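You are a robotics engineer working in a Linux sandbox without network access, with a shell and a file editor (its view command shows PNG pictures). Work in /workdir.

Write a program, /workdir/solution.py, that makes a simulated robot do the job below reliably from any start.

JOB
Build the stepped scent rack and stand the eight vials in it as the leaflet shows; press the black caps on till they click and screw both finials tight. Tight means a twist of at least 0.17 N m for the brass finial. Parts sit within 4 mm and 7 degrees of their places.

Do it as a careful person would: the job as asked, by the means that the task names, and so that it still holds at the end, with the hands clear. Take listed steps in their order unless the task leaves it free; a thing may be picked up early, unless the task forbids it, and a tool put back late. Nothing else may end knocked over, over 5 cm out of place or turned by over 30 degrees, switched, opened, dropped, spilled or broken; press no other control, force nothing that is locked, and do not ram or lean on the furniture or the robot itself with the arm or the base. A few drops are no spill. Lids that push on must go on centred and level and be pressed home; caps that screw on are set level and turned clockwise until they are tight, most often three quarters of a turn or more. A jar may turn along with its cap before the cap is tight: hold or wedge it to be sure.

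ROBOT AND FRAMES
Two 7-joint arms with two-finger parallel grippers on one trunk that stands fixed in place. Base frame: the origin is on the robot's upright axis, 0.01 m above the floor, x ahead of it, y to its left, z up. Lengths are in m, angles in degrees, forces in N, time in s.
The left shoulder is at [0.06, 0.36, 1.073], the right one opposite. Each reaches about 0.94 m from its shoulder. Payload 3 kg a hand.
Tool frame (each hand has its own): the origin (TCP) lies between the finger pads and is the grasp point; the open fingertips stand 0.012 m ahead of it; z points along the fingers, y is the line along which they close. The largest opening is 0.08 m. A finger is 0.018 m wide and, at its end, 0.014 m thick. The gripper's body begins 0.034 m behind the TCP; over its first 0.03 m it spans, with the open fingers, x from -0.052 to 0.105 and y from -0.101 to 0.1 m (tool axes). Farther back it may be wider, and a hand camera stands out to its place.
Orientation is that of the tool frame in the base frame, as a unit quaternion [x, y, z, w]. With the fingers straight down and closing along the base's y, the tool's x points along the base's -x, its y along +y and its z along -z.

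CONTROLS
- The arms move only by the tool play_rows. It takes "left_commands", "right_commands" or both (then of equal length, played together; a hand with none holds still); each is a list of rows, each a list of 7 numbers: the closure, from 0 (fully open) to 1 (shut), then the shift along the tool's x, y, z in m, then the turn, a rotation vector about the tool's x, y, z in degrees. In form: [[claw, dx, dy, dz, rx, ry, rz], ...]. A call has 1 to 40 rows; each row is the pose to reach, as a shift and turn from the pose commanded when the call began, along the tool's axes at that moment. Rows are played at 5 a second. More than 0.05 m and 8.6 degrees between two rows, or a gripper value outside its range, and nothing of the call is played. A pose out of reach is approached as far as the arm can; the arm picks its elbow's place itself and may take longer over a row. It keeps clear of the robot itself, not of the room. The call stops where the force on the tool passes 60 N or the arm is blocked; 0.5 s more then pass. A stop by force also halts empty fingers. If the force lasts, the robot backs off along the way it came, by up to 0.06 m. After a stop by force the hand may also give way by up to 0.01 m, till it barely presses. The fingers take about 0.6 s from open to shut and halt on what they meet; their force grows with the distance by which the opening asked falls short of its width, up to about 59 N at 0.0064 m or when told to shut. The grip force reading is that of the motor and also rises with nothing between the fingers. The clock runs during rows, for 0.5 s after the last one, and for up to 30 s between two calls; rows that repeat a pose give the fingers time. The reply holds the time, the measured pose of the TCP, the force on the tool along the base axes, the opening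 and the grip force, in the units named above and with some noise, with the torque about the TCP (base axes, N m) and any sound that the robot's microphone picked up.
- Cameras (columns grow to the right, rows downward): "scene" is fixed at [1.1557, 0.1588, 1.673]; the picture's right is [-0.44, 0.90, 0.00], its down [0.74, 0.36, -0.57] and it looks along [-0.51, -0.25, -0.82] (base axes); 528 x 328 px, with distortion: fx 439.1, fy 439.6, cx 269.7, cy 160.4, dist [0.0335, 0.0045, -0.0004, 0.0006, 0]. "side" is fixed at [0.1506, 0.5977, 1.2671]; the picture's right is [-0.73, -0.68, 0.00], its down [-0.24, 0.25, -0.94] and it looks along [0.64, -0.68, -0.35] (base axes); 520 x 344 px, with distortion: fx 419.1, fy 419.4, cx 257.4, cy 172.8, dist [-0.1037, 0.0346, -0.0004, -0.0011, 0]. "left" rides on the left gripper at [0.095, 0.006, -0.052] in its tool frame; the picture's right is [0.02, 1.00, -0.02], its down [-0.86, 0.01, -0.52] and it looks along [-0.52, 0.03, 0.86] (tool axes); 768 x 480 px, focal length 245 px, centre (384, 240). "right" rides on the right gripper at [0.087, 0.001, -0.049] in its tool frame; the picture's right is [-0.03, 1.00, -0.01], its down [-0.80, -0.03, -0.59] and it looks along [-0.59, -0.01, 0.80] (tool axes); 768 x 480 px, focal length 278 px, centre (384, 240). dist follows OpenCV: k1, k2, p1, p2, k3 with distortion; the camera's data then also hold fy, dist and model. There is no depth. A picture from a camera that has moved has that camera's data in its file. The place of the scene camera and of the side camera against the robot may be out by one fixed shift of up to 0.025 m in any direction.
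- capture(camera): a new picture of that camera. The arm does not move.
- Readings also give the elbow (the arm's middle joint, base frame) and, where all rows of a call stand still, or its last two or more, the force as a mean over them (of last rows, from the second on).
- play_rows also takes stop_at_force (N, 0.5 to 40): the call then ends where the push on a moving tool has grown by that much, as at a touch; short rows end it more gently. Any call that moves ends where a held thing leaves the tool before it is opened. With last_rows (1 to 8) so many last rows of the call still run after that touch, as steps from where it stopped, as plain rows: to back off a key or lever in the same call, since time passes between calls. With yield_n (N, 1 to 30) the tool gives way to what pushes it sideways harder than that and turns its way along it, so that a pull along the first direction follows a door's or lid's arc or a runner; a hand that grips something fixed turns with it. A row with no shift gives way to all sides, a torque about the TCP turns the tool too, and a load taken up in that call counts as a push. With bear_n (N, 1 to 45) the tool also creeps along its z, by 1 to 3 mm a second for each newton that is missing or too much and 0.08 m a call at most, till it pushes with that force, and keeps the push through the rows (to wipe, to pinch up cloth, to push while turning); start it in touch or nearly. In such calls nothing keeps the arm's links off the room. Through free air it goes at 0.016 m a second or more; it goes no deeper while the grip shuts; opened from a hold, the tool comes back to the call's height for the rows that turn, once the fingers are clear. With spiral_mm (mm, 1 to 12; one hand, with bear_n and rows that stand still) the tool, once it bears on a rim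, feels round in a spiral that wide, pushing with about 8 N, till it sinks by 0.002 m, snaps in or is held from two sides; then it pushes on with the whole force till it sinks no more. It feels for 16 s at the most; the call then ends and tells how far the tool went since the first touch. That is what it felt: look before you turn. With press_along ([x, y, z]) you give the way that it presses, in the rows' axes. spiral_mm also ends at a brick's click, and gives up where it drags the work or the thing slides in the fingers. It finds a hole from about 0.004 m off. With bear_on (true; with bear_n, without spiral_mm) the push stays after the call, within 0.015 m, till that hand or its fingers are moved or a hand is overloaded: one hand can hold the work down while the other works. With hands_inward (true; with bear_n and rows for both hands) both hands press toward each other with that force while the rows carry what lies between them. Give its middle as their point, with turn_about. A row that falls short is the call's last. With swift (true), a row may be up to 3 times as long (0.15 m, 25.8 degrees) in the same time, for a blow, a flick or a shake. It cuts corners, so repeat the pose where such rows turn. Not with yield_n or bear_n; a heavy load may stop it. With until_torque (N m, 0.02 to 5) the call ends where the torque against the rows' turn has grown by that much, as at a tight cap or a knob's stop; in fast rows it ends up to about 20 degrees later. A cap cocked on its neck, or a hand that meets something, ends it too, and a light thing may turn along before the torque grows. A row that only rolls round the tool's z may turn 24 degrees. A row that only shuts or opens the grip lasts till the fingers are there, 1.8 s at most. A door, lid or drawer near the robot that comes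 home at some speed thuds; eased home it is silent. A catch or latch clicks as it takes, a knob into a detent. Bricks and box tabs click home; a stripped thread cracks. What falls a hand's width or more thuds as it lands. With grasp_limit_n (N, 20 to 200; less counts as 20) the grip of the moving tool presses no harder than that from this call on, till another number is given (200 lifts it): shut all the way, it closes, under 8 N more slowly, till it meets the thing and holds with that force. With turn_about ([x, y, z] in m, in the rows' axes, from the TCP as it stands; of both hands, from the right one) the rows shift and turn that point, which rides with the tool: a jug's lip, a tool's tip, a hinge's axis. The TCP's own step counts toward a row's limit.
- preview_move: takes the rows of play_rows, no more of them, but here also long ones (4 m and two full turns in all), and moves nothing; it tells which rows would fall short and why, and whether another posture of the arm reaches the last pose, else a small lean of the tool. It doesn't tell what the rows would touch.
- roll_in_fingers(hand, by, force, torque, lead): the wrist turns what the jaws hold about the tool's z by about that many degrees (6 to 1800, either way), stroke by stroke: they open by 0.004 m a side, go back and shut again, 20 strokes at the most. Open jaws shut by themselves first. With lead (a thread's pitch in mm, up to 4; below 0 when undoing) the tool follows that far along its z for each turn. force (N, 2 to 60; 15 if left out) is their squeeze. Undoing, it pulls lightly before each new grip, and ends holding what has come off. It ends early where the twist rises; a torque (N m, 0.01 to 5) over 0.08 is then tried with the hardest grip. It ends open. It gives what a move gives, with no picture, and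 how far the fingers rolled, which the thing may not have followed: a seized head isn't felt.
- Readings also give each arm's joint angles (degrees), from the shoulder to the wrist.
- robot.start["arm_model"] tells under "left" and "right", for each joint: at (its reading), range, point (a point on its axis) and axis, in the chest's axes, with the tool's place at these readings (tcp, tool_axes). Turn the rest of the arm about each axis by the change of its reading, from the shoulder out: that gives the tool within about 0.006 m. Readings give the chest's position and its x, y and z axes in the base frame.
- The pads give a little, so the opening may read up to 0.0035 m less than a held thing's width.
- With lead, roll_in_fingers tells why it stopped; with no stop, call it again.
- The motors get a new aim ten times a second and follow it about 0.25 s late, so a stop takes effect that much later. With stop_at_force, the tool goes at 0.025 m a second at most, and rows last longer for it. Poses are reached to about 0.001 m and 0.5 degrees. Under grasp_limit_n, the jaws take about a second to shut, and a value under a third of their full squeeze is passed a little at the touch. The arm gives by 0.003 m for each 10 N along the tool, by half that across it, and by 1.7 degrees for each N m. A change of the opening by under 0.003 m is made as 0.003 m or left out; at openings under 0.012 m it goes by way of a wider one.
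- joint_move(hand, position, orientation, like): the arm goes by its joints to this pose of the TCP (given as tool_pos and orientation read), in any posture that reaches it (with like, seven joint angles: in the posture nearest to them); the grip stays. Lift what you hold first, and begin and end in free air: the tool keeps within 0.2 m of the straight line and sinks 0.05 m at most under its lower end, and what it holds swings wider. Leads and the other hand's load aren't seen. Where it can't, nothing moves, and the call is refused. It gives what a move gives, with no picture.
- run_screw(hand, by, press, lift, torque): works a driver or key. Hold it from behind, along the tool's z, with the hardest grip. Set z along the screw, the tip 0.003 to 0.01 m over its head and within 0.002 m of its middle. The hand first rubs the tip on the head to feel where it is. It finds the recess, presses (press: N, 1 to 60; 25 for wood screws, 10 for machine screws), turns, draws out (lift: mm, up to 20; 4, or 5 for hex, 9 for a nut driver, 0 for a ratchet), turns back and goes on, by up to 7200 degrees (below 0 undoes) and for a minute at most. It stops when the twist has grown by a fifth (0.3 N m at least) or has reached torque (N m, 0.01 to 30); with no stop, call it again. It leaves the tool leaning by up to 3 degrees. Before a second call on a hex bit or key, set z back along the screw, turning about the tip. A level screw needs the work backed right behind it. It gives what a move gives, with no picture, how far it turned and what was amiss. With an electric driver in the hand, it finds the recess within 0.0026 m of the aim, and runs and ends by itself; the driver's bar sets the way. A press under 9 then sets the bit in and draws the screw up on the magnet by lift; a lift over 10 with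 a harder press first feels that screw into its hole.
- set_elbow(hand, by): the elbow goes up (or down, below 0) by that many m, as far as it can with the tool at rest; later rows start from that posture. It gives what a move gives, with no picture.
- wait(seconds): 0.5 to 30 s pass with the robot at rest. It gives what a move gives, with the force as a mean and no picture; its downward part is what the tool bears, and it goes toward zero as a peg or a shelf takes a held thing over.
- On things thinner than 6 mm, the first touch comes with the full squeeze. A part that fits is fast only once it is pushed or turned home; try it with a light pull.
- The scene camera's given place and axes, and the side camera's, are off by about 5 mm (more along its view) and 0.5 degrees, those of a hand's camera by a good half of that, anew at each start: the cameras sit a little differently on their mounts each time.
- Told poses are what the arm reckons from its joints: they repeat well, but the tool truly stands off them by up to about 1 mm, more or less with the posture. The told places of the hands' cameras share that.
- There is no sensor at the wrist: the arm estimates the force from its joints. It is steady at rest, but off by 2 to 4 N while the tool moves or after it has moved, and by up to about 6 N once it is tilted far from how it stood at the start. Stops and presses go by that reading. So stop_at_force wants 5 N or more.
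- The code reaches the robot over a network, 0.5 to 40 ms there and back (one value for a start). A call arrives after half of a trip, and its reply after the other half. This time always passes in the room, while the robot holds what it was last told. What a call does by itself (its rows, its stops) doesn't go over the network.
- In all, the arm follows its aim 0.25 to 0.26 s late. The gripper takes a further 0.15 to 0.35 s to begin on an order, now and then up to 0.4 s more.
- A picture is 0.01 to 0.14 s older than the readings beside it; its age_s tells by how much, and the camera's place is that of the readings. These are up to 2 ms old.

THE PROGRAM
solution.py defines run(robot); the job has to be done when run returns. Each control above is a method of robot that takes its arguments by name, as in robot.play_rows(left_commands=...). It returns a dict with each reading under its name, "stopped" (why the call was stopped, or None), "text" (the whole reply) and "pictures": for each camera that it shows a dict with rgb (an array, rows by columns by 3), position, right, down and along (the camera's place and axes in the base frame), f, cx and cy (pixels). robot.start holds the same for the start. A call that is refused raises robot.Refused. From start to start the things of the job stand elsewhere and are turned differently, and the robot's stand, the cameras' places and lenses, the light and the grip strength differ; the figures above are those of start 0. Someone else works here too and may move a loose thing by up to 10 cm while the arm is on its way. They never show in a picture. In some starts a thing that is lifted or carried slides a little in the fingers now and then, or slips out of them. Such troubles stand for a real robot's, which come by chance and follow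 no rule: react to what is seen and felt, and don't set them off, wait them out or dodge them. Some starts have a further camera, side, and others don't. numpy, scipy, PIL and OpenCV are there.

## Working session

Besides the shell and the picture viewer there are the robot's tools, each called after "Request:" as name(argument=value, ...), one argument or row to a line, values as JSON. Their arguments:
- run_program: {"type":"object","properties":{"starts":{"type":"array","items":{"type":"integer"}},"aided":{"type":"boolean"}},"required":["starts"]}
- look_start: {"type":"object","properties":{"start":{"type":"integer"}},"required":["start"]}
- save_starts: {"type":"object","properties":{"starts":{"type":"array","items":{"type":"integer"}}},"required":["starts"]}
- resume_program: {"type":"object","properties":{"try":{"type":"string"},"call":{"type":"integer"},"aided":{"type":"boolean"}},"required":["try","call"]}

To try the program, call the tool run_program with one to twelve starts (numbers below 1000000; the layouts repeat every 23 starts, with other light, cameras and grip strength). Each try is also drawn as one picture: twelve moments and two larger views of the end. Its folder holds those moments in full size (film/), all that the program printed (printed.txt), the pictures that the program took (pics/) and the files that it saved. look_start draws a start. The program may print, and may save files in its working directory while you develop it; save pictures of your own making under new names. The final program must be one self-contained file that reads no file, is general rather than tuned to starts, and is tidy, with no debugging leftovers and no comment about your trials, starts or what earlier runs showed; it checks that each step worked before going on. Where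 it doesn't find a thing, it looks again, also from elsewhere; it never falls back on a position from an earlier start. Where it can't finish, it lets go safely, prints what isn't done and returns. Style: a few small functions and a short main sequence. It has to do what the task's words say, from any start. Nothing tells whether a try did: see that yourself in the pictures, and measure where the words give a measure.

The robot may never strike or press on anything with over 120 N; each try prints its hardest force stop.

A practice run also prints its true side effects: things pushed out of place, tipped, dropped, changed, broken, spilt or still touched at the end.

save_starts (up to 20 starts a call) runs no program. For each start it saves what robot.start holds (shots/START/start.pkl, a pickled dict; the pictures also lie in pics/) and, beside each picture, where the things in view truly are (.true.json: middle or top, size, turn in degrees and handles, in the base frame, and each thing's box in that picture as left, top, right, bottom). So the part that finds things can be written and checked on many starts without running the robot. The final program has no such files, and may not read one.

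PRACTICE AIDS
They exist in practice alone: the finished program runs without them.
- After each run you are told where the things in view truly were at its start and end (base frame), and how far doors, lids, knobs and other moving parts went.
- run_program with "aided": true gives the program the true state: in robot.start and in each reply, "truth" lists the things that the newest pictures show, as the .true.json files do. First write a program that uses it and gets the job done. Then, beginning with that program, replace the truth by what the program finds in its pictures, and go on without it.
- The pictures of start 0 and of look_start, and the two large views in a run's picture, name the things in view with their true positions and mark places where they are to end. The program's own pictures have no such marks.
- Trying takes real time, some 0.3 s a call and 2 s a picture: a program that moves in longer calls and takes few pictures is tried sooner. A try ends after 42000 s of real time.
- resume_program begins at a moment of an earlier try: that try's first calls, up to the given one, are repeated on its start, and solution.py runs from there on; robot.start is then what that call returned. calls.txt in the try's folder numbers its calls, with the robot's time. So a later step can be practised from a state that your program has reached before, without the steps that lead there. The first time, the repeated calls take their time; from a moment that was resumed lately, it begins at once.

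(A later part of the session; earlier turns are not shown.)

Request:
run_program(
  starts=[147,148,149,150,151,152,153,154,155,156,157,158],
)

```text
start 147: the program ran to its end; ended at 1449 s after 803 calls; force stops 0; side effects: none; picture: runs/045_start147/film.png
truly, at the start (base frame, m): stepped side middle [0.72, -0.127, 0.886], turned 90.0 degrees; stepped side middle [0.711, -0.101, 0.886], turned 95.0 degrees; three well rail middle [0.702, -0.502, 0.848], turned -85.0 degrees; red essence vial middle [0.824, -0.043, 0.838], turned 92.0 degrees; green essence vial middle [0.596, 0.033, 0.859], turned 153.0 degrees; blue essence vial middle [0.755, -0.035, 0.859], turned 60.0 degrees; three well rail middle [0.587, -0.539, 0.845], turned -79.0 degrees; yellow essence vial middle [0.6, -0.05, 0.859], turned 10.0 degrees; pink essence vial middle [0.606, -0.01, 0.859], turned -12.0 degrees; teal essence vial middle [0.696, 0.0, 0.859], turned -85.0 degrees; two well rail middle [0.768, -0.525, 0.848], turned 91.0 degrees; purple essence vial middle [0.658, -0.054, 0.859], turned -95.0 degrees; orange essence vial middle [0.762, 0.05, 0.859], turned 97.0 degrees; black pin cap middle [0.584, -0.145, 0.842], turned 180.0 degrees; black pin cap middle [0.603, -0.319, 0.842], turned -90.0 degrees; black pin cap middle [0.626, -0.161, 0.842], turned -81.0 degrees
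truly, at the end (base frame, m): stepped side middle [0.726, -0.194, 0.891], turned -90.0 degrees; stepped side middle [0.726, -0.367, 0.891], turned -90.0 degrees; three well rail middle [0.688, -0.28, 0.874], turned -90.0 degrees; red essence vial middle [0.688, -0.234, 0.896], turned 32.0 degrees; green essence vial middle [0.688, -0.281, 0.896], turned 137.0 degrees; blue essence vial middle [0.688, -0.326, 0.896], turned 30.0 degrees; three well rail middle [0.726, -0.28, 0.901], turned -90.0 degrees; yellow essence vial middle [0.727, -0.234, 0.923], turned -5.0 degrees; pink essence vial middle [0.726, -0.28, 0.923], turned -27.0 degrees; teal essence vial middle [0.727, -0.326, 0.923], turned -115.0 degrees; two well rail middle [0.764, -0.28, 0.927], turned 90.0 degrees; purple essence vial middle [0.764, -0.253, 0.949], turned -111.0 degrees; orange essence vial middle [0.764, -0.306, 0.949], turned 82.0 degrees; black pin cap middle [0.726, -0.367, 0.915], turned 180.0 degrees; black pin cap middle [0.687, -0.194, 0.888], turned -106.0 degrees; black pin cap middle [0.726, -0.194, 0.915], turned -173.0 degrees
brass finial: tight at 0.46 N m
brass finial: tight at 0.43 N m
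Done: the rack is built and the vials stand in it.

start 148: the program ran to its end; ended at 1523 s after 851 calls; force stops 0; side effects: none; picture: runs/045_start148/film.png
truly, at the start (base frame, m): stepped side middle [0.739, -0.135, 0.875], turned 87.0 degrees; stepped side middle [0.73, -0.103, 0.875], turned 88.0 degrees; three well rail middle [0.686, -0.531, 0.836], turned -85.0 degrees; red essence vial middle [0.667, -0.032, 0.848], turned -156.0 degrees; purple essence vial middle [0.79, -0.024, 0.848], turned 34.0 degrees; teal essence vial middle [0.806, 0.037, 0.848], turned 10.0 degrees; three well rail middle [0.621, -0.518, 0.836], turned 88.0 degrees; orange essence vial middle [0.711, -0.061, 0.848], turned 79.0 degrees; green essence vial middle [0.606, -0.028, 0.848], turned -87.0 degrees; pink essence vial middle [0.748, 0.007, 0.848], turned 156.0 degrees; two well rail middle [0.755, -0.535, 0.836], turned -93.0 degrees; blue essence vial middle [0.683, 0.045, 0.848], turned -50.0 degrees; yellow essence vial middle [0.623, 0.035, 0.848], turned -168.0 degrees; black pin cap middle [0.579, -0.168, 0.822], turned -68.0 degrees; black pin cap middle [0.605, -0.116, 0.83], turned 131.0 degrees; black pin cap middle [0.646, -0.219, 0.83], turned 172.0 degrees
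truly, at the end (base frame, m): stepped side middle [0.733, -0.378, 0.88], turned -93.0 degrees; stepped side middle [0.74, -0.204, 0.88], turned -93.0 degrees; three well rail middle [0.698, -0.289, 0.862], turned -93.0 degrees; red essence vial middle [0.701, -0.242, 0.885], turned -174.0 degrees; purple essence vial middle [0.698, -0.289, 0.885], turned 17.0 degrees; teal essence vial middle [0.696, -0.335, 0.885], turned -23.0 degrees; three well rail middle [0.737, -0.291, 0.89], turned 87.0 degrees; orange essence vial middle [0.74, -0.244, 0.912], turned 62.0 degrees; green essence vial middle [0.737, -0.29, 0.912], turned -105.0 degrees; pink essence vial middle [0.735, -0.336, 0.912], turned 123.0 degrees; two well rail middle [0.775, -0.293, 0.917], turned -92.0 degrees; blue essence vial middle [0.776, -0.266, 0.939], turned -67.0 degrees; yellow essence vial middle [0.774, -0.32, 0.939], turned 174.0 degrees; black pin cap middle [0.733, -0.378, 0.904], turned -57.0 degrees; black pin cap middle [0.702, -0.201, 0.877], turned 103.0 degrees; black pin cap middle [0.694, -0.376, 0.877], turned -177.0 degrees
oak side: it slipped out of the fingers
black cap: it slipped out of the fingers
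brass finial: tight at 0.36 N m
brass finial: tight at 0.40 N m
Done: the rack is built and the vials stand in it.

start 149: the program ran to its end; ended at 1198 s after 734 calls; force stops 0; side effects: none; picture: runs/045_start149/film.png
truly, at the start (base frame, m): stepped side middle [0.789, -0.044, 0.881], turned 93.0 degrees; stepped side middle [0.783, -0.019, 0.881], turned 91.0 degrees; three well rail middle [0.76, -0.471, 0.842], turned 93.0 degrees; red essence vial middle [0.816, 0.106, 0.854], turned -77.0 degrees; purple essence vial middle [0.637, 0.015, 0.854], turned -172.0 degrees; teal essence vial middle [0.843, 0.076, 0.854], turned 75.0 degrees; three well rail middle [0.662, -0.449, 0.838], turned 79.0 degrees; orange essence vial middle [0.756, 0.083, 0.854], turned 39.0 degrees; green essence vial middle [0.717, 0.091, 0.854], turned 66.0 degrees; pink essence vial middle [0.663, 0.128, 0.854], turned -120.0 degrees; two well rail middle [0.844, -0.449, 0.842], turned -87.0 degrees; blue essence vial middle [0.72, 0.053, 0.854], turned 31.0 degrees; yellow essence vial middle [0.78, 0.147, 0.854], turned 176.0 degrees; black pin cap middle [0.697, -0.161, 0.836], turned -30.0 degrees; black pin cap middle [0.654, -0.287, 0.836], turned 179.0 degrees; black pin cap middle [0.642, -0.063, 0.836], turned -169.0 degrees
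truly, at the end (base frame, m): stepped side middle [0.804, -0.291, 0.887], turned -87.0 degrees; stepped side middle [0.796, -0.113, 0.887], turned -88.0 degrees; three well rail middle [0.761, -0.203, 0.869], turned 93.0 degrees; red essence vial middle [0.76, -0.156, 0.892], turned -75.0 degrees; purple essence vial middle [0.762, -0.203, 0.892], turned 161.0 degrees; teal essence vial middle [0.764, -0.25, 0.892], turned 40.0 degrees; three well rail middle [0.8, -0.202, 0.897], turned 93.0 degrees; orange essence vial middle [0.798, -0.154, 0.919], turned -18.0 degrees; green essence vial middle [0.8, -0.202, 0.919], turned 36.0 degrees; pink essence vial middle [0.803, -0.25, 0.919], turned -147.0 degrees; two well rail middle [0.84, -0.2, 0.924], turned -87.0 degrees; blue essence vial middle [0.839, -0.171, 0.947], turned -11.0 degrees; yellow essence vial middle [0.842, -0.227, 0.947], turned 164.0 degrees; black pin cap middle [0.804, -0.291, 0.911], turned -12.0 degrees; black pin cap middle [0.765, -0.292, 0.883], turned -179.0 degrees; black pin cap middle [0.796, -0.113, 0.911], turned 163.0 degrees
brass finial: tight at 0.39 N m
brass finial: tight at 0.55 N m
Done: the rack is built and the vials stand in it.

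start 150: the program ran to its end; ended at 1366 s after 793 calls; force stops 0; side effects: none; picture: runs/045_start150/film.png
truly, at the start (base frame, m): stepped side middle [0.695, 0.017, 0.879], turned 92.0 degrees; stepped side middle [0.693, 0.068, 0.879], turned 92.0 degrees; three well rail middle [0.684, -0.375, 0.84], turned 90.0 degrees; red essence vial middle [0.691, 0.185, 0.852], turned -120.0 degrees; green essence vial middle [0.636, 0.095, 0.852], turned 60.0 degrees; teal essence vial middle [0.67, 0.115, 0.852], turned 95.0 degrees; three well rail middle [0.738, -0.406, 0.84], turned 90.0 degrees; orange essence vial middle [0.724, 0.168, 0.852], turned -144.0 degrees; yellow essence vial middle [0.619, 0.139, 0.852], turned 140.0 degrees; blue essence vial middle [0.757, 0.106, 0.852], turned -71.0 degrees; two well rail middle [0.59, -0.397, 0.84], turned 76.0 degrees; pink essence vial middle [0.559, 0.172, 0.852], turned -24.0 degrees; purple essence vial middle [0.595, 0.096, 0.852], turned -175.0 degrees; black pin cap middle [0.556, -0.052, 0.834], turned -56.0 degrees; black pin cap middle [0.608, -0.086, 0.834], turned -174.0 degrees; black pin cap middle [0.598, -0.007, 0.834], turned 67.0 degrees
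truly, at the end (base frame, m): stepped side middle [0.703, -0.05, 0.885], turned -88.0 degrees; stepped side middle [0.71, -0.225, 0.885], turned -88.0 degrees; three well rail middle [0.707, -0.138, 0.894], turned 92.0 degrees; red essence vial middle [0.667, -0.093, 0.889], turned -118.0 degrees; green essence vial middle [0.669, -0.139, 0.889], turned 47.0 degrees; teal essence vial middle [0.67, -0.186, 0.889], turned 67.0 degrees; three well rail middle [0.668, -0.139, 0.867], turned 92.0 degrees; orange essence vial middle [0.705, -0.091, 0.917], turned -142.0 degrees; yellow essence vial middle [0.708, -0.137, 0.917], turned 128.0 degrees; blue essence vial middle [0.709, -0.184, 0.917], turned -99.0 degrees; two well rail middle [0.746, -0.135, 0.921], turned 93.0 degrees; pink essence vial middle [0.745, -0.108, 0.944], turned -37.0 degrees; purple essence vial middle [0.747, -0.163, 0.944], turned 172.0 degrees; black pin cap middle [0.671, -0.227, 0.881], turned -68.0 degrees; black pin cap middle [0.71, -0.225, 0.909], turned -157.0 degrees; black pin cap middle [0.664, -0.051, 0.881], turned 97.0 degrees
brass finial: tight at 0.41 N m
brass finial: it slipped out of the fingers
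brass finial: tight at 0.44 N m
Done: the rack is built and the vials stand in it.

start 151: the program ran to its end; ended at 1206 s after 706 calls; force stops 0; side effects: none; picture: runs/045_start151/film.png
truly, at the start (base frame, m): stepped side middle [0.755, -0.157, 0.871], turned 84.0 degrees; stepped side middle [0.748, -0.128, 0.871], turned 82.0 degrees; three well rail middle [0.627, -0.534, 0.835], turned -100.0 degrees; red essence vial middle [0.794, -0.044, 0.846], turned -96.0 degrees; green essence vial middle [0.824, -0.018, 0.846], turned -28.0 degrees; blue essence vial middle [0.647, -0.034, 0.846], turned -176.0 degrees; three well rail middle [0.761, -0.537, 0.835], turned 83.0 degrees; yellow essence vial middle [0.787, 0.02, 0.846], turned -173.0 degrees; pink essence vial middle [0.671, 0.025, 0.846], turned 24.0 degrees; teal essence vial middle [0.662, -0.071, 0.846], turned -139.0 degrees; two well rail middle [0.698, -0.525, 0.835], turned -100.0 degrees; purple essence vial middle [0.759, -0.028, 0.846], turned -6.0 degrees; orange essence vial middle [0.702, -0.044, 0.846], turned 42.0 degrees; black pin cap middle [0.658, -0.114, 0.829], turned -25.0 degrees; black pin cap middle [0.562, -0.497, 0.821], turned 152.0 degrees; black pin cap middle [0.581, -0.347, 0.821], turned -174.0 degrees
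truly, at the end (base frame, m): stepped side middle [0.736, -0.387, 0.877], turned -96.0 degrees; stepped side middle [0.754, -0.221, 0.877], turned -96.0 degrees; three well rail middle [0.709, -0.301, 0.86], turned -96.0 degrees; red essence vial middle [0.713, -0.256, 0.881], turned -132.0 degrees; green essence vial middle [0.709, -0.301, 0.881], turned -63.0 degrees; blue essence vial middle [0.704, -0.345, 0.881], turned 148.0 degrees; three well rail middle [0.745, -0.304, 0.886], turned 84.0 degrees; yellow essence vial middle [0.75, -0.259, 0.907], turned 150.0 degrees; pink essence vial middle [0.745, -0.304, 0.907], turned 3.0 degrees; teal essence vial middle [0.741, -0.349, 0.907], turned 156.0 degrees; two well rail middle [0.781, -0.308, 0.911], turned -96.0 degrees; purple essence vial middle [0.783, -0.282, 0.933], turned 3.0 degrees; orange essence vial middle [0.778, -0.333, 0.933], turned 21.0 degrees; black pin cap middle [0.736, -0.387, 0.899], turned -76.0 degrees; black pin cap middle [0.699, -0.383, 0.873], turned 160.0 degrees; black pin cap middle [0.754, -0.221, 0.899], turned -169.0 degrees
brass finial: tight at 0.32 N m
brass finial: tight at 0.32 N m
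Done: the rack is built and the vials stand in it.

start 152: the program ran to its end; ended at 1160 s after 679 calls; force stops 0; side effects: none; picture: runs/045_start152/film.png
truly, at the start (base frame, m): stepped side middle [0.694, -0.127, 0.873], turned 90.0 degrees; stepped side middle [0.695, -0.078, 0.873], turned 90.0 degrees; three well rail middle [0.649, -0.514, 0.835], turned 84.0 degrees; red essence vial middle [0.589, -0.014, 0.846], turned 15.0 degrees; teal essence vial middle [0.61, -0.07, 0.846], turned -15.0 degrees; purple essence vial middle [0.719, -0.03, 0.846], turned -8.0 degrees; three well rail middle [0.543, -0.526, 0.829], turned 98.0 degrees; pink essence vial middle [0.748, 0.011, 0.846], turned 111.0 degrees; orange essence vial middle [0.701, 0.047, 0.846], turned -58.0 degrees; green essence vial middle [0.631, 0.016, 0.846], turned -4.0 degrees; two well rail middle [0.727, -0.52, 0.835], turned -90.0 degrees; yellow essence vial middle [0.642, -0.021, 0.846], turned -45.0 degrees; blue essence vial middle [0.562, -0.036, 0.846], turned -87.0 degrees; black pin cap middle [0.583, -0.209, 0.829], turned 96.0 degrees; black pin cap middle [0.553, -0.077, 0.829], turned 142.0 degrees; black pin cap middle [0.616, -0.11, 0.829], turned -173.0 degrees
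truly, at the end (base frame, m): stepped side middle [0.698, -0.194, 0.878], turned -91.0 degrees; stepped side middle [0.697, -0.366, 0.878], turned -91.0 degrees; three well rail middle [0.659, -0.28, 0.861], turned 90.0 degrees; red essence vial middle [0.659, -0.234, 0.883], turned -3.0 degrees; teal essence vial middle [0.658, -0.28, 0.883], turned -30.0 degrees; purple essence vial middle [0.659, -0.326, 0.883], turned -39.0 degrees; three well rail middle [0.698, -0.28, 0.888], turned 90.0 degrees; pink essence vial middle [0.698, -0.234, 0.91], turned 65.0 degrees; orange essence vial middle [0.698, -0.28, 0.91], turned -74.0 degrees; green essence vial middle [0.698, -0.326, 0.91], turned -34.0 degrees; two well rail middle [0.736, -0.28, 0.914], turned -90.0 degrees; yellow essence vial middle [0.736, -0.252, 0.936], turned -91.0 degrees; blue essence vial middle [0.736, -0.306, 0.936], turned -102.0 degrees; black pin cap middle [0.658, -0.365, 0.875], turned 95.0 degrees; black pin cap middle [0.697, -0.366, 0.902], turned 111.0 degrees; black pin cap middle [0.698, -0.194, 0.902], turned 126.0 degrees
brass finial: tight at 0.38 N m
brass finial: tight at 0.35 N m
Done: the rack is built and the vials stand in it.

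start 153: the program ran to its end; ended at 1232 s after 695 calls; force stops 0; side effects: none; picture: runs/045_start153/film.png
truly, at the start (base frame, m): stepped side middle [0.735, -0.066, 0.886], turned 90.0 degrees; stepped side middle [0.741, 0.0, 0.886], turned 93.0 degrees; three well rail middle [0.692, -0.499, 0.849], turned 76.0 degrees; red essence vial middle [0.799, 0.075, 0.86], turned -112.0 degrees; green essence vial middle [0.773, 0.03, 0.86], turned -103.0 degrees; teal essence vial middle [0.65, 0.079, 0.86], turned 55.0 degrees; three well rail middle [0.79, -0.495, 0.849], turned -104.0 degrees; orange essence vial middle [0.612, -0.025, 0.86], turned 137.0 degrees; yellow essence vial middle [0.636, 0.027, 0.86], turned -45.0 degrees; blue essence vial middle [0.745, 0.079, 0.86], turned -146.0 degrees; two well rail middle [0.637, -0.473, 0.849], turned 81.0 degrees; pink essence vial middle [0.697, 0.075, 0.86], turned 142.0 degrees; purple essence vial middle [0.684, 0.031, 0.86], turned -31.0 degrees; black pin cap middle [0.609, -0.402, 0.842], turned 8.0 degrees; black pin cap middle [0.631, -0.051, 0.842], turned 61.0 degrees; black pin cap middle [0.651, -0.103, 0.842], turned 78.0 degrees
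truly, at the end (base frame, m): stepped side middle [0.75, -0.133, 0.892], turned -91.0 degrees; stepped side middle [0.749, -0.304, 0.892], turned -91.0 degrees; three well rail middle [0.712, -0.218, 0.874], turned 90.0 degrees; red essence vial middle [0.712, -0.171, 0.896], turned -113.0 degrees; green essence vial middle [0.712, -0.218, 0.896], turned -119.0 degrees; teal essence vial middle [0.712, -0.263, 0.896], turned 25.0 degrees; three well rail middle [0.75, -0.218, 0.901], turned -90.0 degrees; orange essence vial middle [0.75, -0.173, 0.923], turned 123.0 degrees; yellow essence vial middle [0.75, -0.219, 0.923], turned -57.0 degrees; blue essence vial middle [0.75, -0.264, 0.923], turned -161.0 degrees; two well rail middle [0.787, -0.218, 0.927], turned 90.0 degrees; pink essence vial middle [0.788, -0.192, 0.949], turned 127.0 degrees; purple essence vial middle [0.788, -0.245, 0.949], turned -46.0 degrees; black pin cap middle [0.75, -0.133, 0.915], turned 34.0 degrees; black pin cap middle [0.749, -0.304, 0.915], turned -33.0 degrees; black pin cap middle [0.712, -0.133, 0.888], turned 78.0 degrees
brass finial: tight at 0.40 N m
brass finial: tight at 0.39 N m
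Done: the rack is built and the vials stand in it.

start 154: the program ran to its end; ended at 1620 s after 984 calls; force stops 0; side effects: none; picture: runs/045_start154/film.png
truly, at the start (base frame, m): stepped side middle [0.823, 0.097, 0.877], turned 90.0 degrees; stepped side middle [0.815, 0.174, 0.877], turned 95.0 degrees; three well rail middle [0.818, -0.298, 0.838], turned 82.0 degrees; red essence vial middle [0.688, 0.24, 0.85], turned 92.0 degrees; green essence vial middle [0.677, 0.273, 0.85], turned 1.0 degrees; orange essence vial middle [0.861, 0.217, 0.85], turned 47.0 degrees; three well rail middle [0.716, -0.35, 0.833], turned 103.0 degrees; pink essence vial middle [0.811, 0.229, 0.85], turned 67.0 degrees; yellow essence vial middle [0.806, 0.265, 0.85], turned 53.0 degrees; teal essence vial middle [0.75, 0.212, 0.85], turned 54.0 degrees; two well rail middle [0.886, -0.29, 0.838], turned 90.0 degrees; purple essence vial middle [0.844, 0.273, 0.85], turned -63.0 degrees; blue essence vial middle [0.697, 0.188, 0.85], turned -47.0 degrees; black pin cap middle [0.675, 0.144, 0.832], turned -114.0 degrees; black pin cap middle [0.657, 0.082, 0.824], turned 76.0 degrees; black pin cap middle [0.667, 0.001, 0.824], turned 8.0 degrees
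truly, at the end (base frame, m): stepped side middle [0.848, -0.12, 0.883], turned -84.0 degrees; stepped side middle [0.828, 0.054, 0.883], turned -84.0 degrees; three well rail middle [0.799, -0.038, 0.865], turned 96.0 degrees; red essence vial middle [0.794, 0.009, 0.887], turned 98.0 degrees; green essence vial middle [0.798, -0.038, 0.887], turned 23.0 degrees; orange essence vial middle [0.805, -0.085, 0.887], turned 54.0 degrees; three well rail middle [0.838, -0.033, 0.892], turned 97.0 degrees; pink essence vial middle [0.833, 0.013, 0.915], turned 103.0 degrees; yellow essence vial middle [0.838, -0.033, 0.915], turned 89.0 degrees; teal essence vial middle [0.844, -0.08, 0.915], turned 22.0 degrees; two well rail middle [0.877, -0.028, 0.919], turned 97.0 degrees; purple essence vial middle [0.874, 0.0, 0.942], turned -71.0 degrees; blue essence vial middle [0.88, -0.056, 0.942], turned -55.0 degrees; black pin cap middle [0.789, 0.05, 0.879], turned -137.0 degrees; black pin cap middle [0.809, -0.125, 0.879], turned 82.0 degrees; black pin cap middle [0.828, 0.054, 0.907], turned -17.0 degrees
brass finial: tight at 0.44 N m
brass finial: tight at 0.59 N m
Done: the rack is built and the vials stand in it.

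start 155: the program ran to its end; ended at 1524 s after 869 calls; force stops 0; side effects: none; picture: runs/045_start155/film.png
truly, at the start (base frame, m): stepped side middle [0.787, -0.133, 0.869], turned 93.0 degrees; stepped side middle [0.792, -0.103, 0.869], turned 89.0 degrees; three well rail middle [0.689, -0.548, 0.832], turned 90.0 degrees; red essence vial middle [0.798, -0.022, 0.843], turned 126.0 degrees; green essence vial middle [0.673, -0.049, 0.843], turned -164.0 degrees; orange essence vial middle [0.829, 0.016, 0.843], turned 68.0 degrees; three well rail middle [0.815, -0.558, 0.832], turned -82.0 degrees; pink essence vial middle [0.779, 0.022, 0.843], turned -115.0 degrees; yellow essence vial middle [0.669, 0.001, 0.843], turned 26.0 degrees; teal essence vial middle [0.84, -0.047, 0.843], turned -142.0 degrees; two well rail middle [0.747, -0.543, 0.832], turned -87.0 degrees; purple essence vial middle [0.734, 0.023, 0.843], turned -61.0 degrees; blue essence vial middle [0.742, -0.069, 0.843], turned -169.0 degrees; black pin cap middle [0.663, -0.196, 0.826], turned 0.0 degrees; black pin cap middle [0.688, -0.095, 0.826], turned -111.0 degrees; black pin cap middle [0.681, -0.39, 0.826], turned 149.0 degrees
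truly, at the end (base frame, m): stepped side middle [0.795, -0.218, 0.875], turned -91.0 degrees; stepped side middle [0.791, -0.386, 0.875], turned -92.0 degrees; three well rail middle [0.755, -0.3, 0.857], turned 88.0 degrees; red essence vial middle [0.756, -0.256, 0.879], turned 80.0 degrees; green essence vial middle [0.756, -0.301, 0.879], turned 179.0 degrees; orange essence vial middle [0.754, -0.346, 0.879], turned 36.0 degrees; three well rail middle [0.793, -0.302, 0.884], turned -91.0 degrees; pink essence vial middle [0.793, -0.257, 0.905], turned -147.0 degrees; yellow essence vial middle [0.793, -0.301, 0.905], turned 9.0 degrees; teal essence vial middle [0.791, -0.347, 0.905], turned -143.0 degrees; two well rail middle [0.831, -0.303, 0.91], turned -91.0 degrees; purple essence vial middle [0.831, -0.276, 0.932], turned -98.0 degrees; blue essence vial middle [0.83, -0.329, 0.932], turned -171.0 degrees; black pin cap middle [0.757, -0.217, 0.871], turned -16.0 degrees; black pin cap middle [0.791, -0.386, 0.898], turned -174.0 degrees; black pin cap middle [0.753, -0.385, 0.871], turned 145.0 degrees
oak side: it slipped out of the fingers
black cap: it is not seen
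brass finial: tight at 0.41 N m
brass finial: tight at 0.47 N m
Done: the rack is built and the vials stand in it.

start 156: the program ran to its end; ended at 1161 s after 679 calls; force stops 0; side effects: none; picture: runs/045_start156/film.png
truly, at the start (base frame, m): stepped side middle [0.698, -0.102, 0.884], turned 88.0 degrees; stepped side middle [0.7, -0.051, 0.884], turned 88.0 degrees; three well rail middle [0.729, -0.502, 0.845], turned 75.0 degrees; red essence vial middle [0.586, 0.053, 0.857], turned 105.0 degrees; yellow essence vial middle [0.778, 0.001, 0.857], turned -52.0 degrees; orange essence vial middle [0.727, -0.001, 0.857], turned -38.0 degrees; three well rail middle [0.647, -0.5, 0.845], turned 88.0 degrees; pink essence vial middle [0.772, 0.069, 0.857], turned -11.0 degrees; green essence vial middle [0.627, 0.059, 0.857], turned -97.0 degrees; purple essence vial middle [0.674, 0.063, 0.857], turned 126.0 degrees; two well rail middle [0.573, -0.519, 0.845], turned -78.0 degrees; teal essence vial middle [0.682, -0.002, 0.857], turned 50.0 degrees; blue essence vial middle [0.557, -0.011, 0.857], turned 127.0 degrees; black pin cap middle [0.593, -0.164, 0.839], turned 50.0 degrees; black pin cap middle [0.557, -0.203, 0.839], turned 80.0 degrees; black pin cap middle [0.623, -0.073, 0.839], turned 24.0 degrees
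truly, at the end (base frame, m): stepped side middle [0.701, -0.171, 0.89], turned -93.0 degrees; stepped side middle [0.692, -0.346, 0.89], turned -93.0 degrees; three well rail middle [0.697, -0.258, 0.899], turned 87.0 degrees; red essence vial middle [0.66, -0.21, 0.894], turned 87.0 degrees; yellow essence vial middle [0.658, -0.257, 0.894], turned -55.0 degrees; orange essence vial middle [0.655, -0.304, 0.894], turned -71.0 degrees; three well rail middle [0.658, -0.257, 0.871], turned 87.0 degrees; pink essence vial middle [0.7, -0.212, 0.921], turned -58.0 degrees; green essence vial middle [0.697, -0.259, 0.921], turned -115.0 degrees; purple essence vial middle [0.693, -0.306, 0.921], turned 93.0 degrees; two well rail middle [0.735, -0.26, 0.926], turned -93.0 degrees; teal essence vial middle [0.737, -0.233, 0.948], turned 32.0 degrees; blue essence vial middle [0.734, -0.288, 0.948], turned 109.0 degrees; black pin cap middle [0.692, -0.346, 0.913], turned 62.0 degrees; black pin cap middle [0.662, -0.168, 0.886], turned 62.0 degrees; black pin cap middle [0.701, -0.171, 0.913], turned -39.0 degrees
brass finial: tight at 0.35 N m
brass finial: tight at 0.40 N m
Done: the rack is built and the vials stand in it.

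start 157: the program ran to its end; ended at 1235 s after 714 calls; force stops 0; side effects: none; picture: runs/045_start157/film.png
truly, at the start (base frame, m): stepped side middle [0.796, -0.203, 0.887], turned 84.0 degrees; stepped side middle [0.814, -0.14, 0.887], turned 83.0 degrees; three well rail middle [0.799, -0.58, 0.85], turned 74.0 degrees; red essence vial middle [0.681, -0.102, 0.861], turned -66.0 degrees; purple essence vial middle [0.737, -0.089, 0.861], turned -59.0 degrees; teal essence vial middle [0.761, -0.036, 0.861], turned 48.0 degrees; three well rail middle [0.648, -0.595, 0.85], turned 90.0 degrees; yellow essence vial middle [0.819, -0.074, 0.861], turned -78.0 degrees; pink essence vial middle [0.708, -0.143, 0.861], turned -88.0 degrees; blue essence vial middle [0.696, -0.011, 0.861], turned 2.0 degrees; two well rail middle [0.736, -0.575, 0.85], turned -104.0 degrees; orange essence vial middle [0.869, -0.067, 0.861], turned -113.0 degrees; green essence vial middle [0.842, -0.1, 0.861], turned 112.0 degrees; black pin cap middle [0.646, -0.168, 0.836], turned -170.0 degrees; black pin cap middle [0.652, -0.254, 0.844], turned 132.0 degrees; black pin cap middle [0.691, -0.18, 0.844], turned -59.0 degrees
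truly, at the end (base frame, m): stepped side middle [0.794, -0.268, 0.892], turned -96.0 degrees; stepped side middle [0.778, -0.435, 0.892], turned -96.0 degrees; three well rail middle [0.787, -0.351, 0.901], turned 85.0 degrees; red essence vial middle [0.754, -0.303, 0.896], turned -72.0 degrees; purple essence vial middle [0.75, -0.348, 0.896], turned -65.0 degrees; teal essence vial middle [0.745, -0.392, 0.896], turned 12.0 degrees; three well rail middle [0.75, -0.348, 0.875], turned 84.0 degrees; yellow essence vial middle [0.79, -0.307, 0.922], turned -99.0 degrees; pink essence vial middle [0.786, -0.351, 0.922], turned -94.0 degrees; blue essence vial middle [0.783, -0.396, 0.922], turned -33.0 degrees; two well rail middle [0.824, -0.355, 0.927], turned -96.0 degrees; orange essence vial middle [0.826, -0.329, 0.949], turned -148.0 degrees; green essence vial middle [0.821, -0.381, 0.949], turned 137.0 degrees; black pin cap middle [0.794, -0.268, 0.915], turned -161.0 degrees; black pin cap middle [0.741, -0.431, 0.889], turned 126.0 degrees; black pin cap middle [0.757, -0.264, 0.889], turned -140.0 degrees
brass finial: tight at 0.40 N m
brass finial: tight at 0.43 N m
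Done: the rack is built and the vials stand in it.

start 158: the program ran to its end; ended at 1128 s after 667 calls; force stops 0; side effects: none; picture: runs/045_start158/film.png
truly, at the start (base frame, m): stepped side middle [0.704, -0.163, 0.882], turned 82.0 degrees; stepped side middle [0.715, -0.115, 0.882], turned 81.0 degrees; three well rail middle [0.637, -0.533, 0.844], turned -85.0 degrees; red essence vial middle [0.753, 0.009, 0.856], turned -72.0 degrees; purple essence vial middle [0.604, 0.011, 0.856], turned 159.0 degrees; teal essence vial middle [0.674, -0.06, 0.856], turned 11.0 degrees; three well rail middle [0.711, -0.55, 0.844], turned 83.0 degrees; yellow essence vial middle [0.717, -0.066, 0.856], turned -90.0 degrees; pink essence vial middle [0.724, 0.034, 0.856], turned 30.0 degrees; blue essence vial middle [0.651, 0.006, 0.856], turned -94.0 degrees; two well rail middle [0.563, -0.545, 0.844], turned 88.0 degrees; orange essence vial middle [0.625, -0.046, 0.856], turned 42.0 degrees; green essence vial middle [0.786, -0.046, 0.856], turned 4.0 degrees; black pin cap middle [0.547, -0.209, 0.83], turned 5.0 degrees; black pin cap middle [0.569, -0.263, 0.838], turned -54.0 degrees; black pin cap middle [0.597, -0.404, 0.838], turned -39.0 degrees
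truly, at the end (base frame, m): stepped side middle [0.712, -0.215, 0.888], turned -97.0 degrees; stepped side middle [0.693, -0.385, 0.888], turned -97.0 degrees; three well rail middle [0.665, -0.295, 0.87], turned -96.0 degrees; red essence vial middle [0.67, -0.25, 0.892], turned -124.0 degrees; purple essence vial middle [0.665, -0.295, 0.892], turned 137.0 degrees; teal essence vial middle [0.66, -0.341, 0.892], turned -25.0 degrees; three well rail middle [0.703, -0.3, 0.897], turned 83.0 degrees; yellow essence vial middle [0.709, -0.255, 0.919], turned -111.0 degrees; pink essence vial middle [0.702, -0.3, 0.919], turned 9.0 degrees; blue essence vial middle [0.698, -0.345, 0.919], turned -131.0 degrees; two well rail middle [0.74, -0.305, 0.923], turned 84.0 degrees; orange essence vial middle [0.743, -0.278, 0.945], turned 20.0 degrees; green essence vial middle [0.737, -0.331, 0.945], turned -17.0 degrees; black pin cap middle [0.712, -0.215, 0.911], turned 28.0 degrees; black pin cap middle [0.693, -0.385, 0.911], turned -61.0 degrees; black pin cap middle [0.674, -0.21, 0.884], turned -46.0 degrees
brass finial: tight at 0.46 N m
brass finial: tight at 0.40 N m
Done: the rack is built and the vials stand in it.
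```

```bash
cd /workdir; ls runs/045_start147 runs/045_start147/film; python - <<'E'
import cv2,glob,numpy as np
ims=[]
for s in range(147,159):
    f=sorted(glob.glob(f'/workdir/runs/045_start{s}/pics/*.png'),key=lambda f:int(f.split('/')[-1].split('_')[0]))[-1]
    im=cv2.rotate(cv2.imread(f),cv2.ROTATE_180)[::-1,::-1][:400,110:660].copy(); cv2.putText(im,str(s),(8,28),0,.9,(0,0,255),2); ims.append(cv2.resize(im,(495,360),interpolation=cv2.INTER_AREA))
cv2.imwrite('tmp/a.png',np.vstack([np.hstack(ims[i:i+4]) for i in range(0,12,4)]))
E
```

```text
runs/045_start147:
calls.txt
film
film.png
pics
printed.txt
solution.py

runs/045_start147/film:
00_0s.png
01_41s.png
02_107s.png
03_156s.png
04_220s.png
05_312s.png
06_486s.png
07_675s.png
08_904s.png
09_1060s.png
10_1239s.png
11_1449s.png
```

View /workdir/runs/045_start148/film.png

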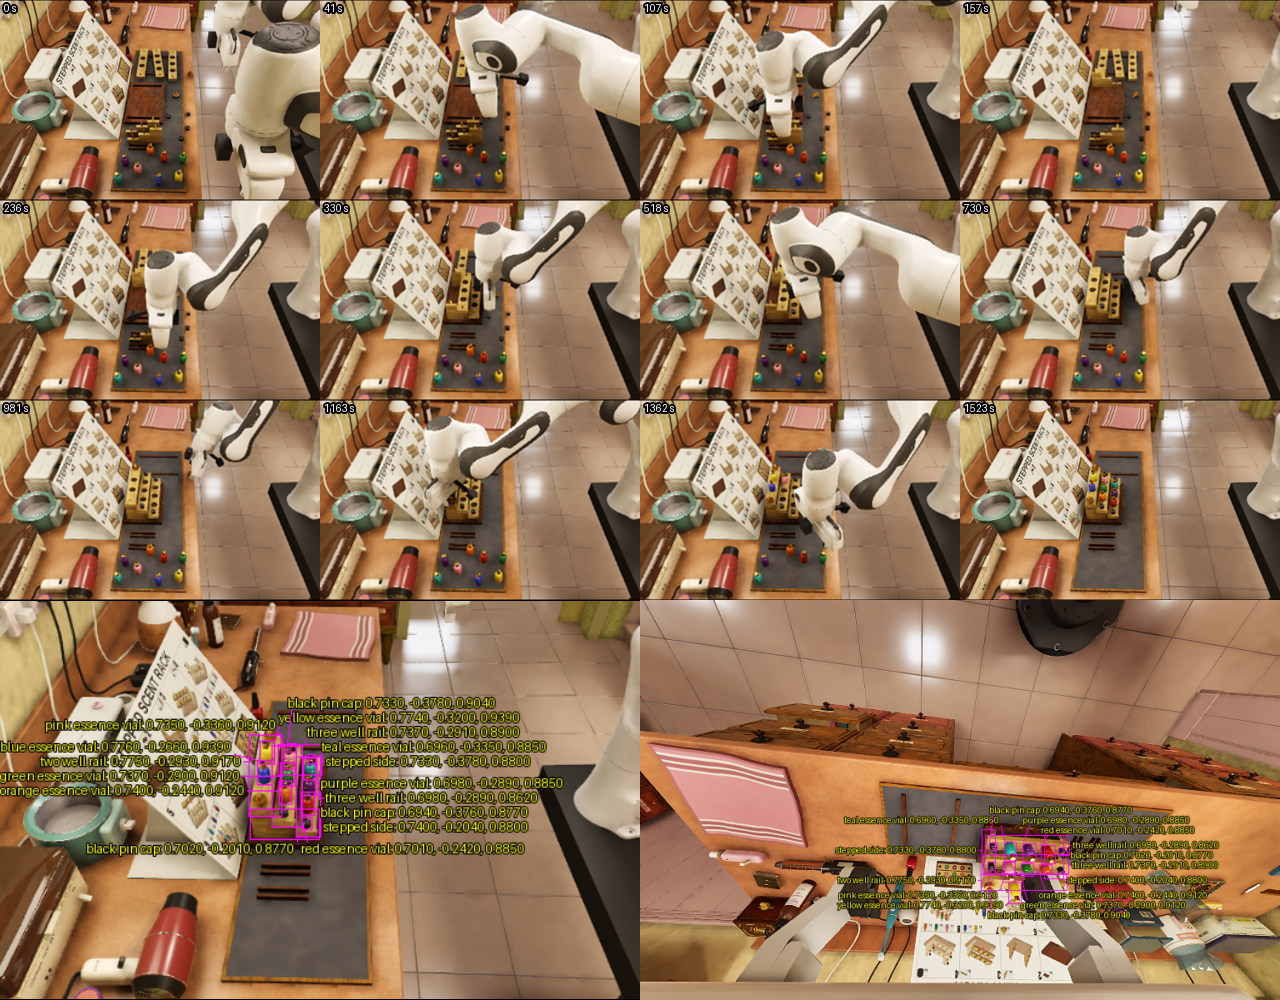

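```bash
cd /workdir; cat > dev/ends.py <<'E'
import cv2,glob,numpy as np,sys
ims=[]
for d in sorted(glob.glob(f'/workdir/runs/{sys.argv[1]}_*')):
    f=sorted(glob.glob(d+'/pics/*.png'),key=lambda f:int(f.split('/')[-1].split('_')[0]))[-1]
    im=cv2.rotate(cv2.imread(f),cv2.ROTATE_180)[20:440,60:768].copy(); cv2.putText(im,d.split('start')[1],(8,28),0,.9,(0,0,255),2); ims.append(cv2.resize(im,(590,350),interpolation=cv2.INTER_AREA))
ims+=[ims[0]*0]*(12-len(ims))
cv2.imwrite('/workdir/tmp/a.png',np.vstack([np.hstack(ims[i:i+3]) for i in range(0,12,3)]))
E
python dev/ends.py 045
```

```text
(no output)
```

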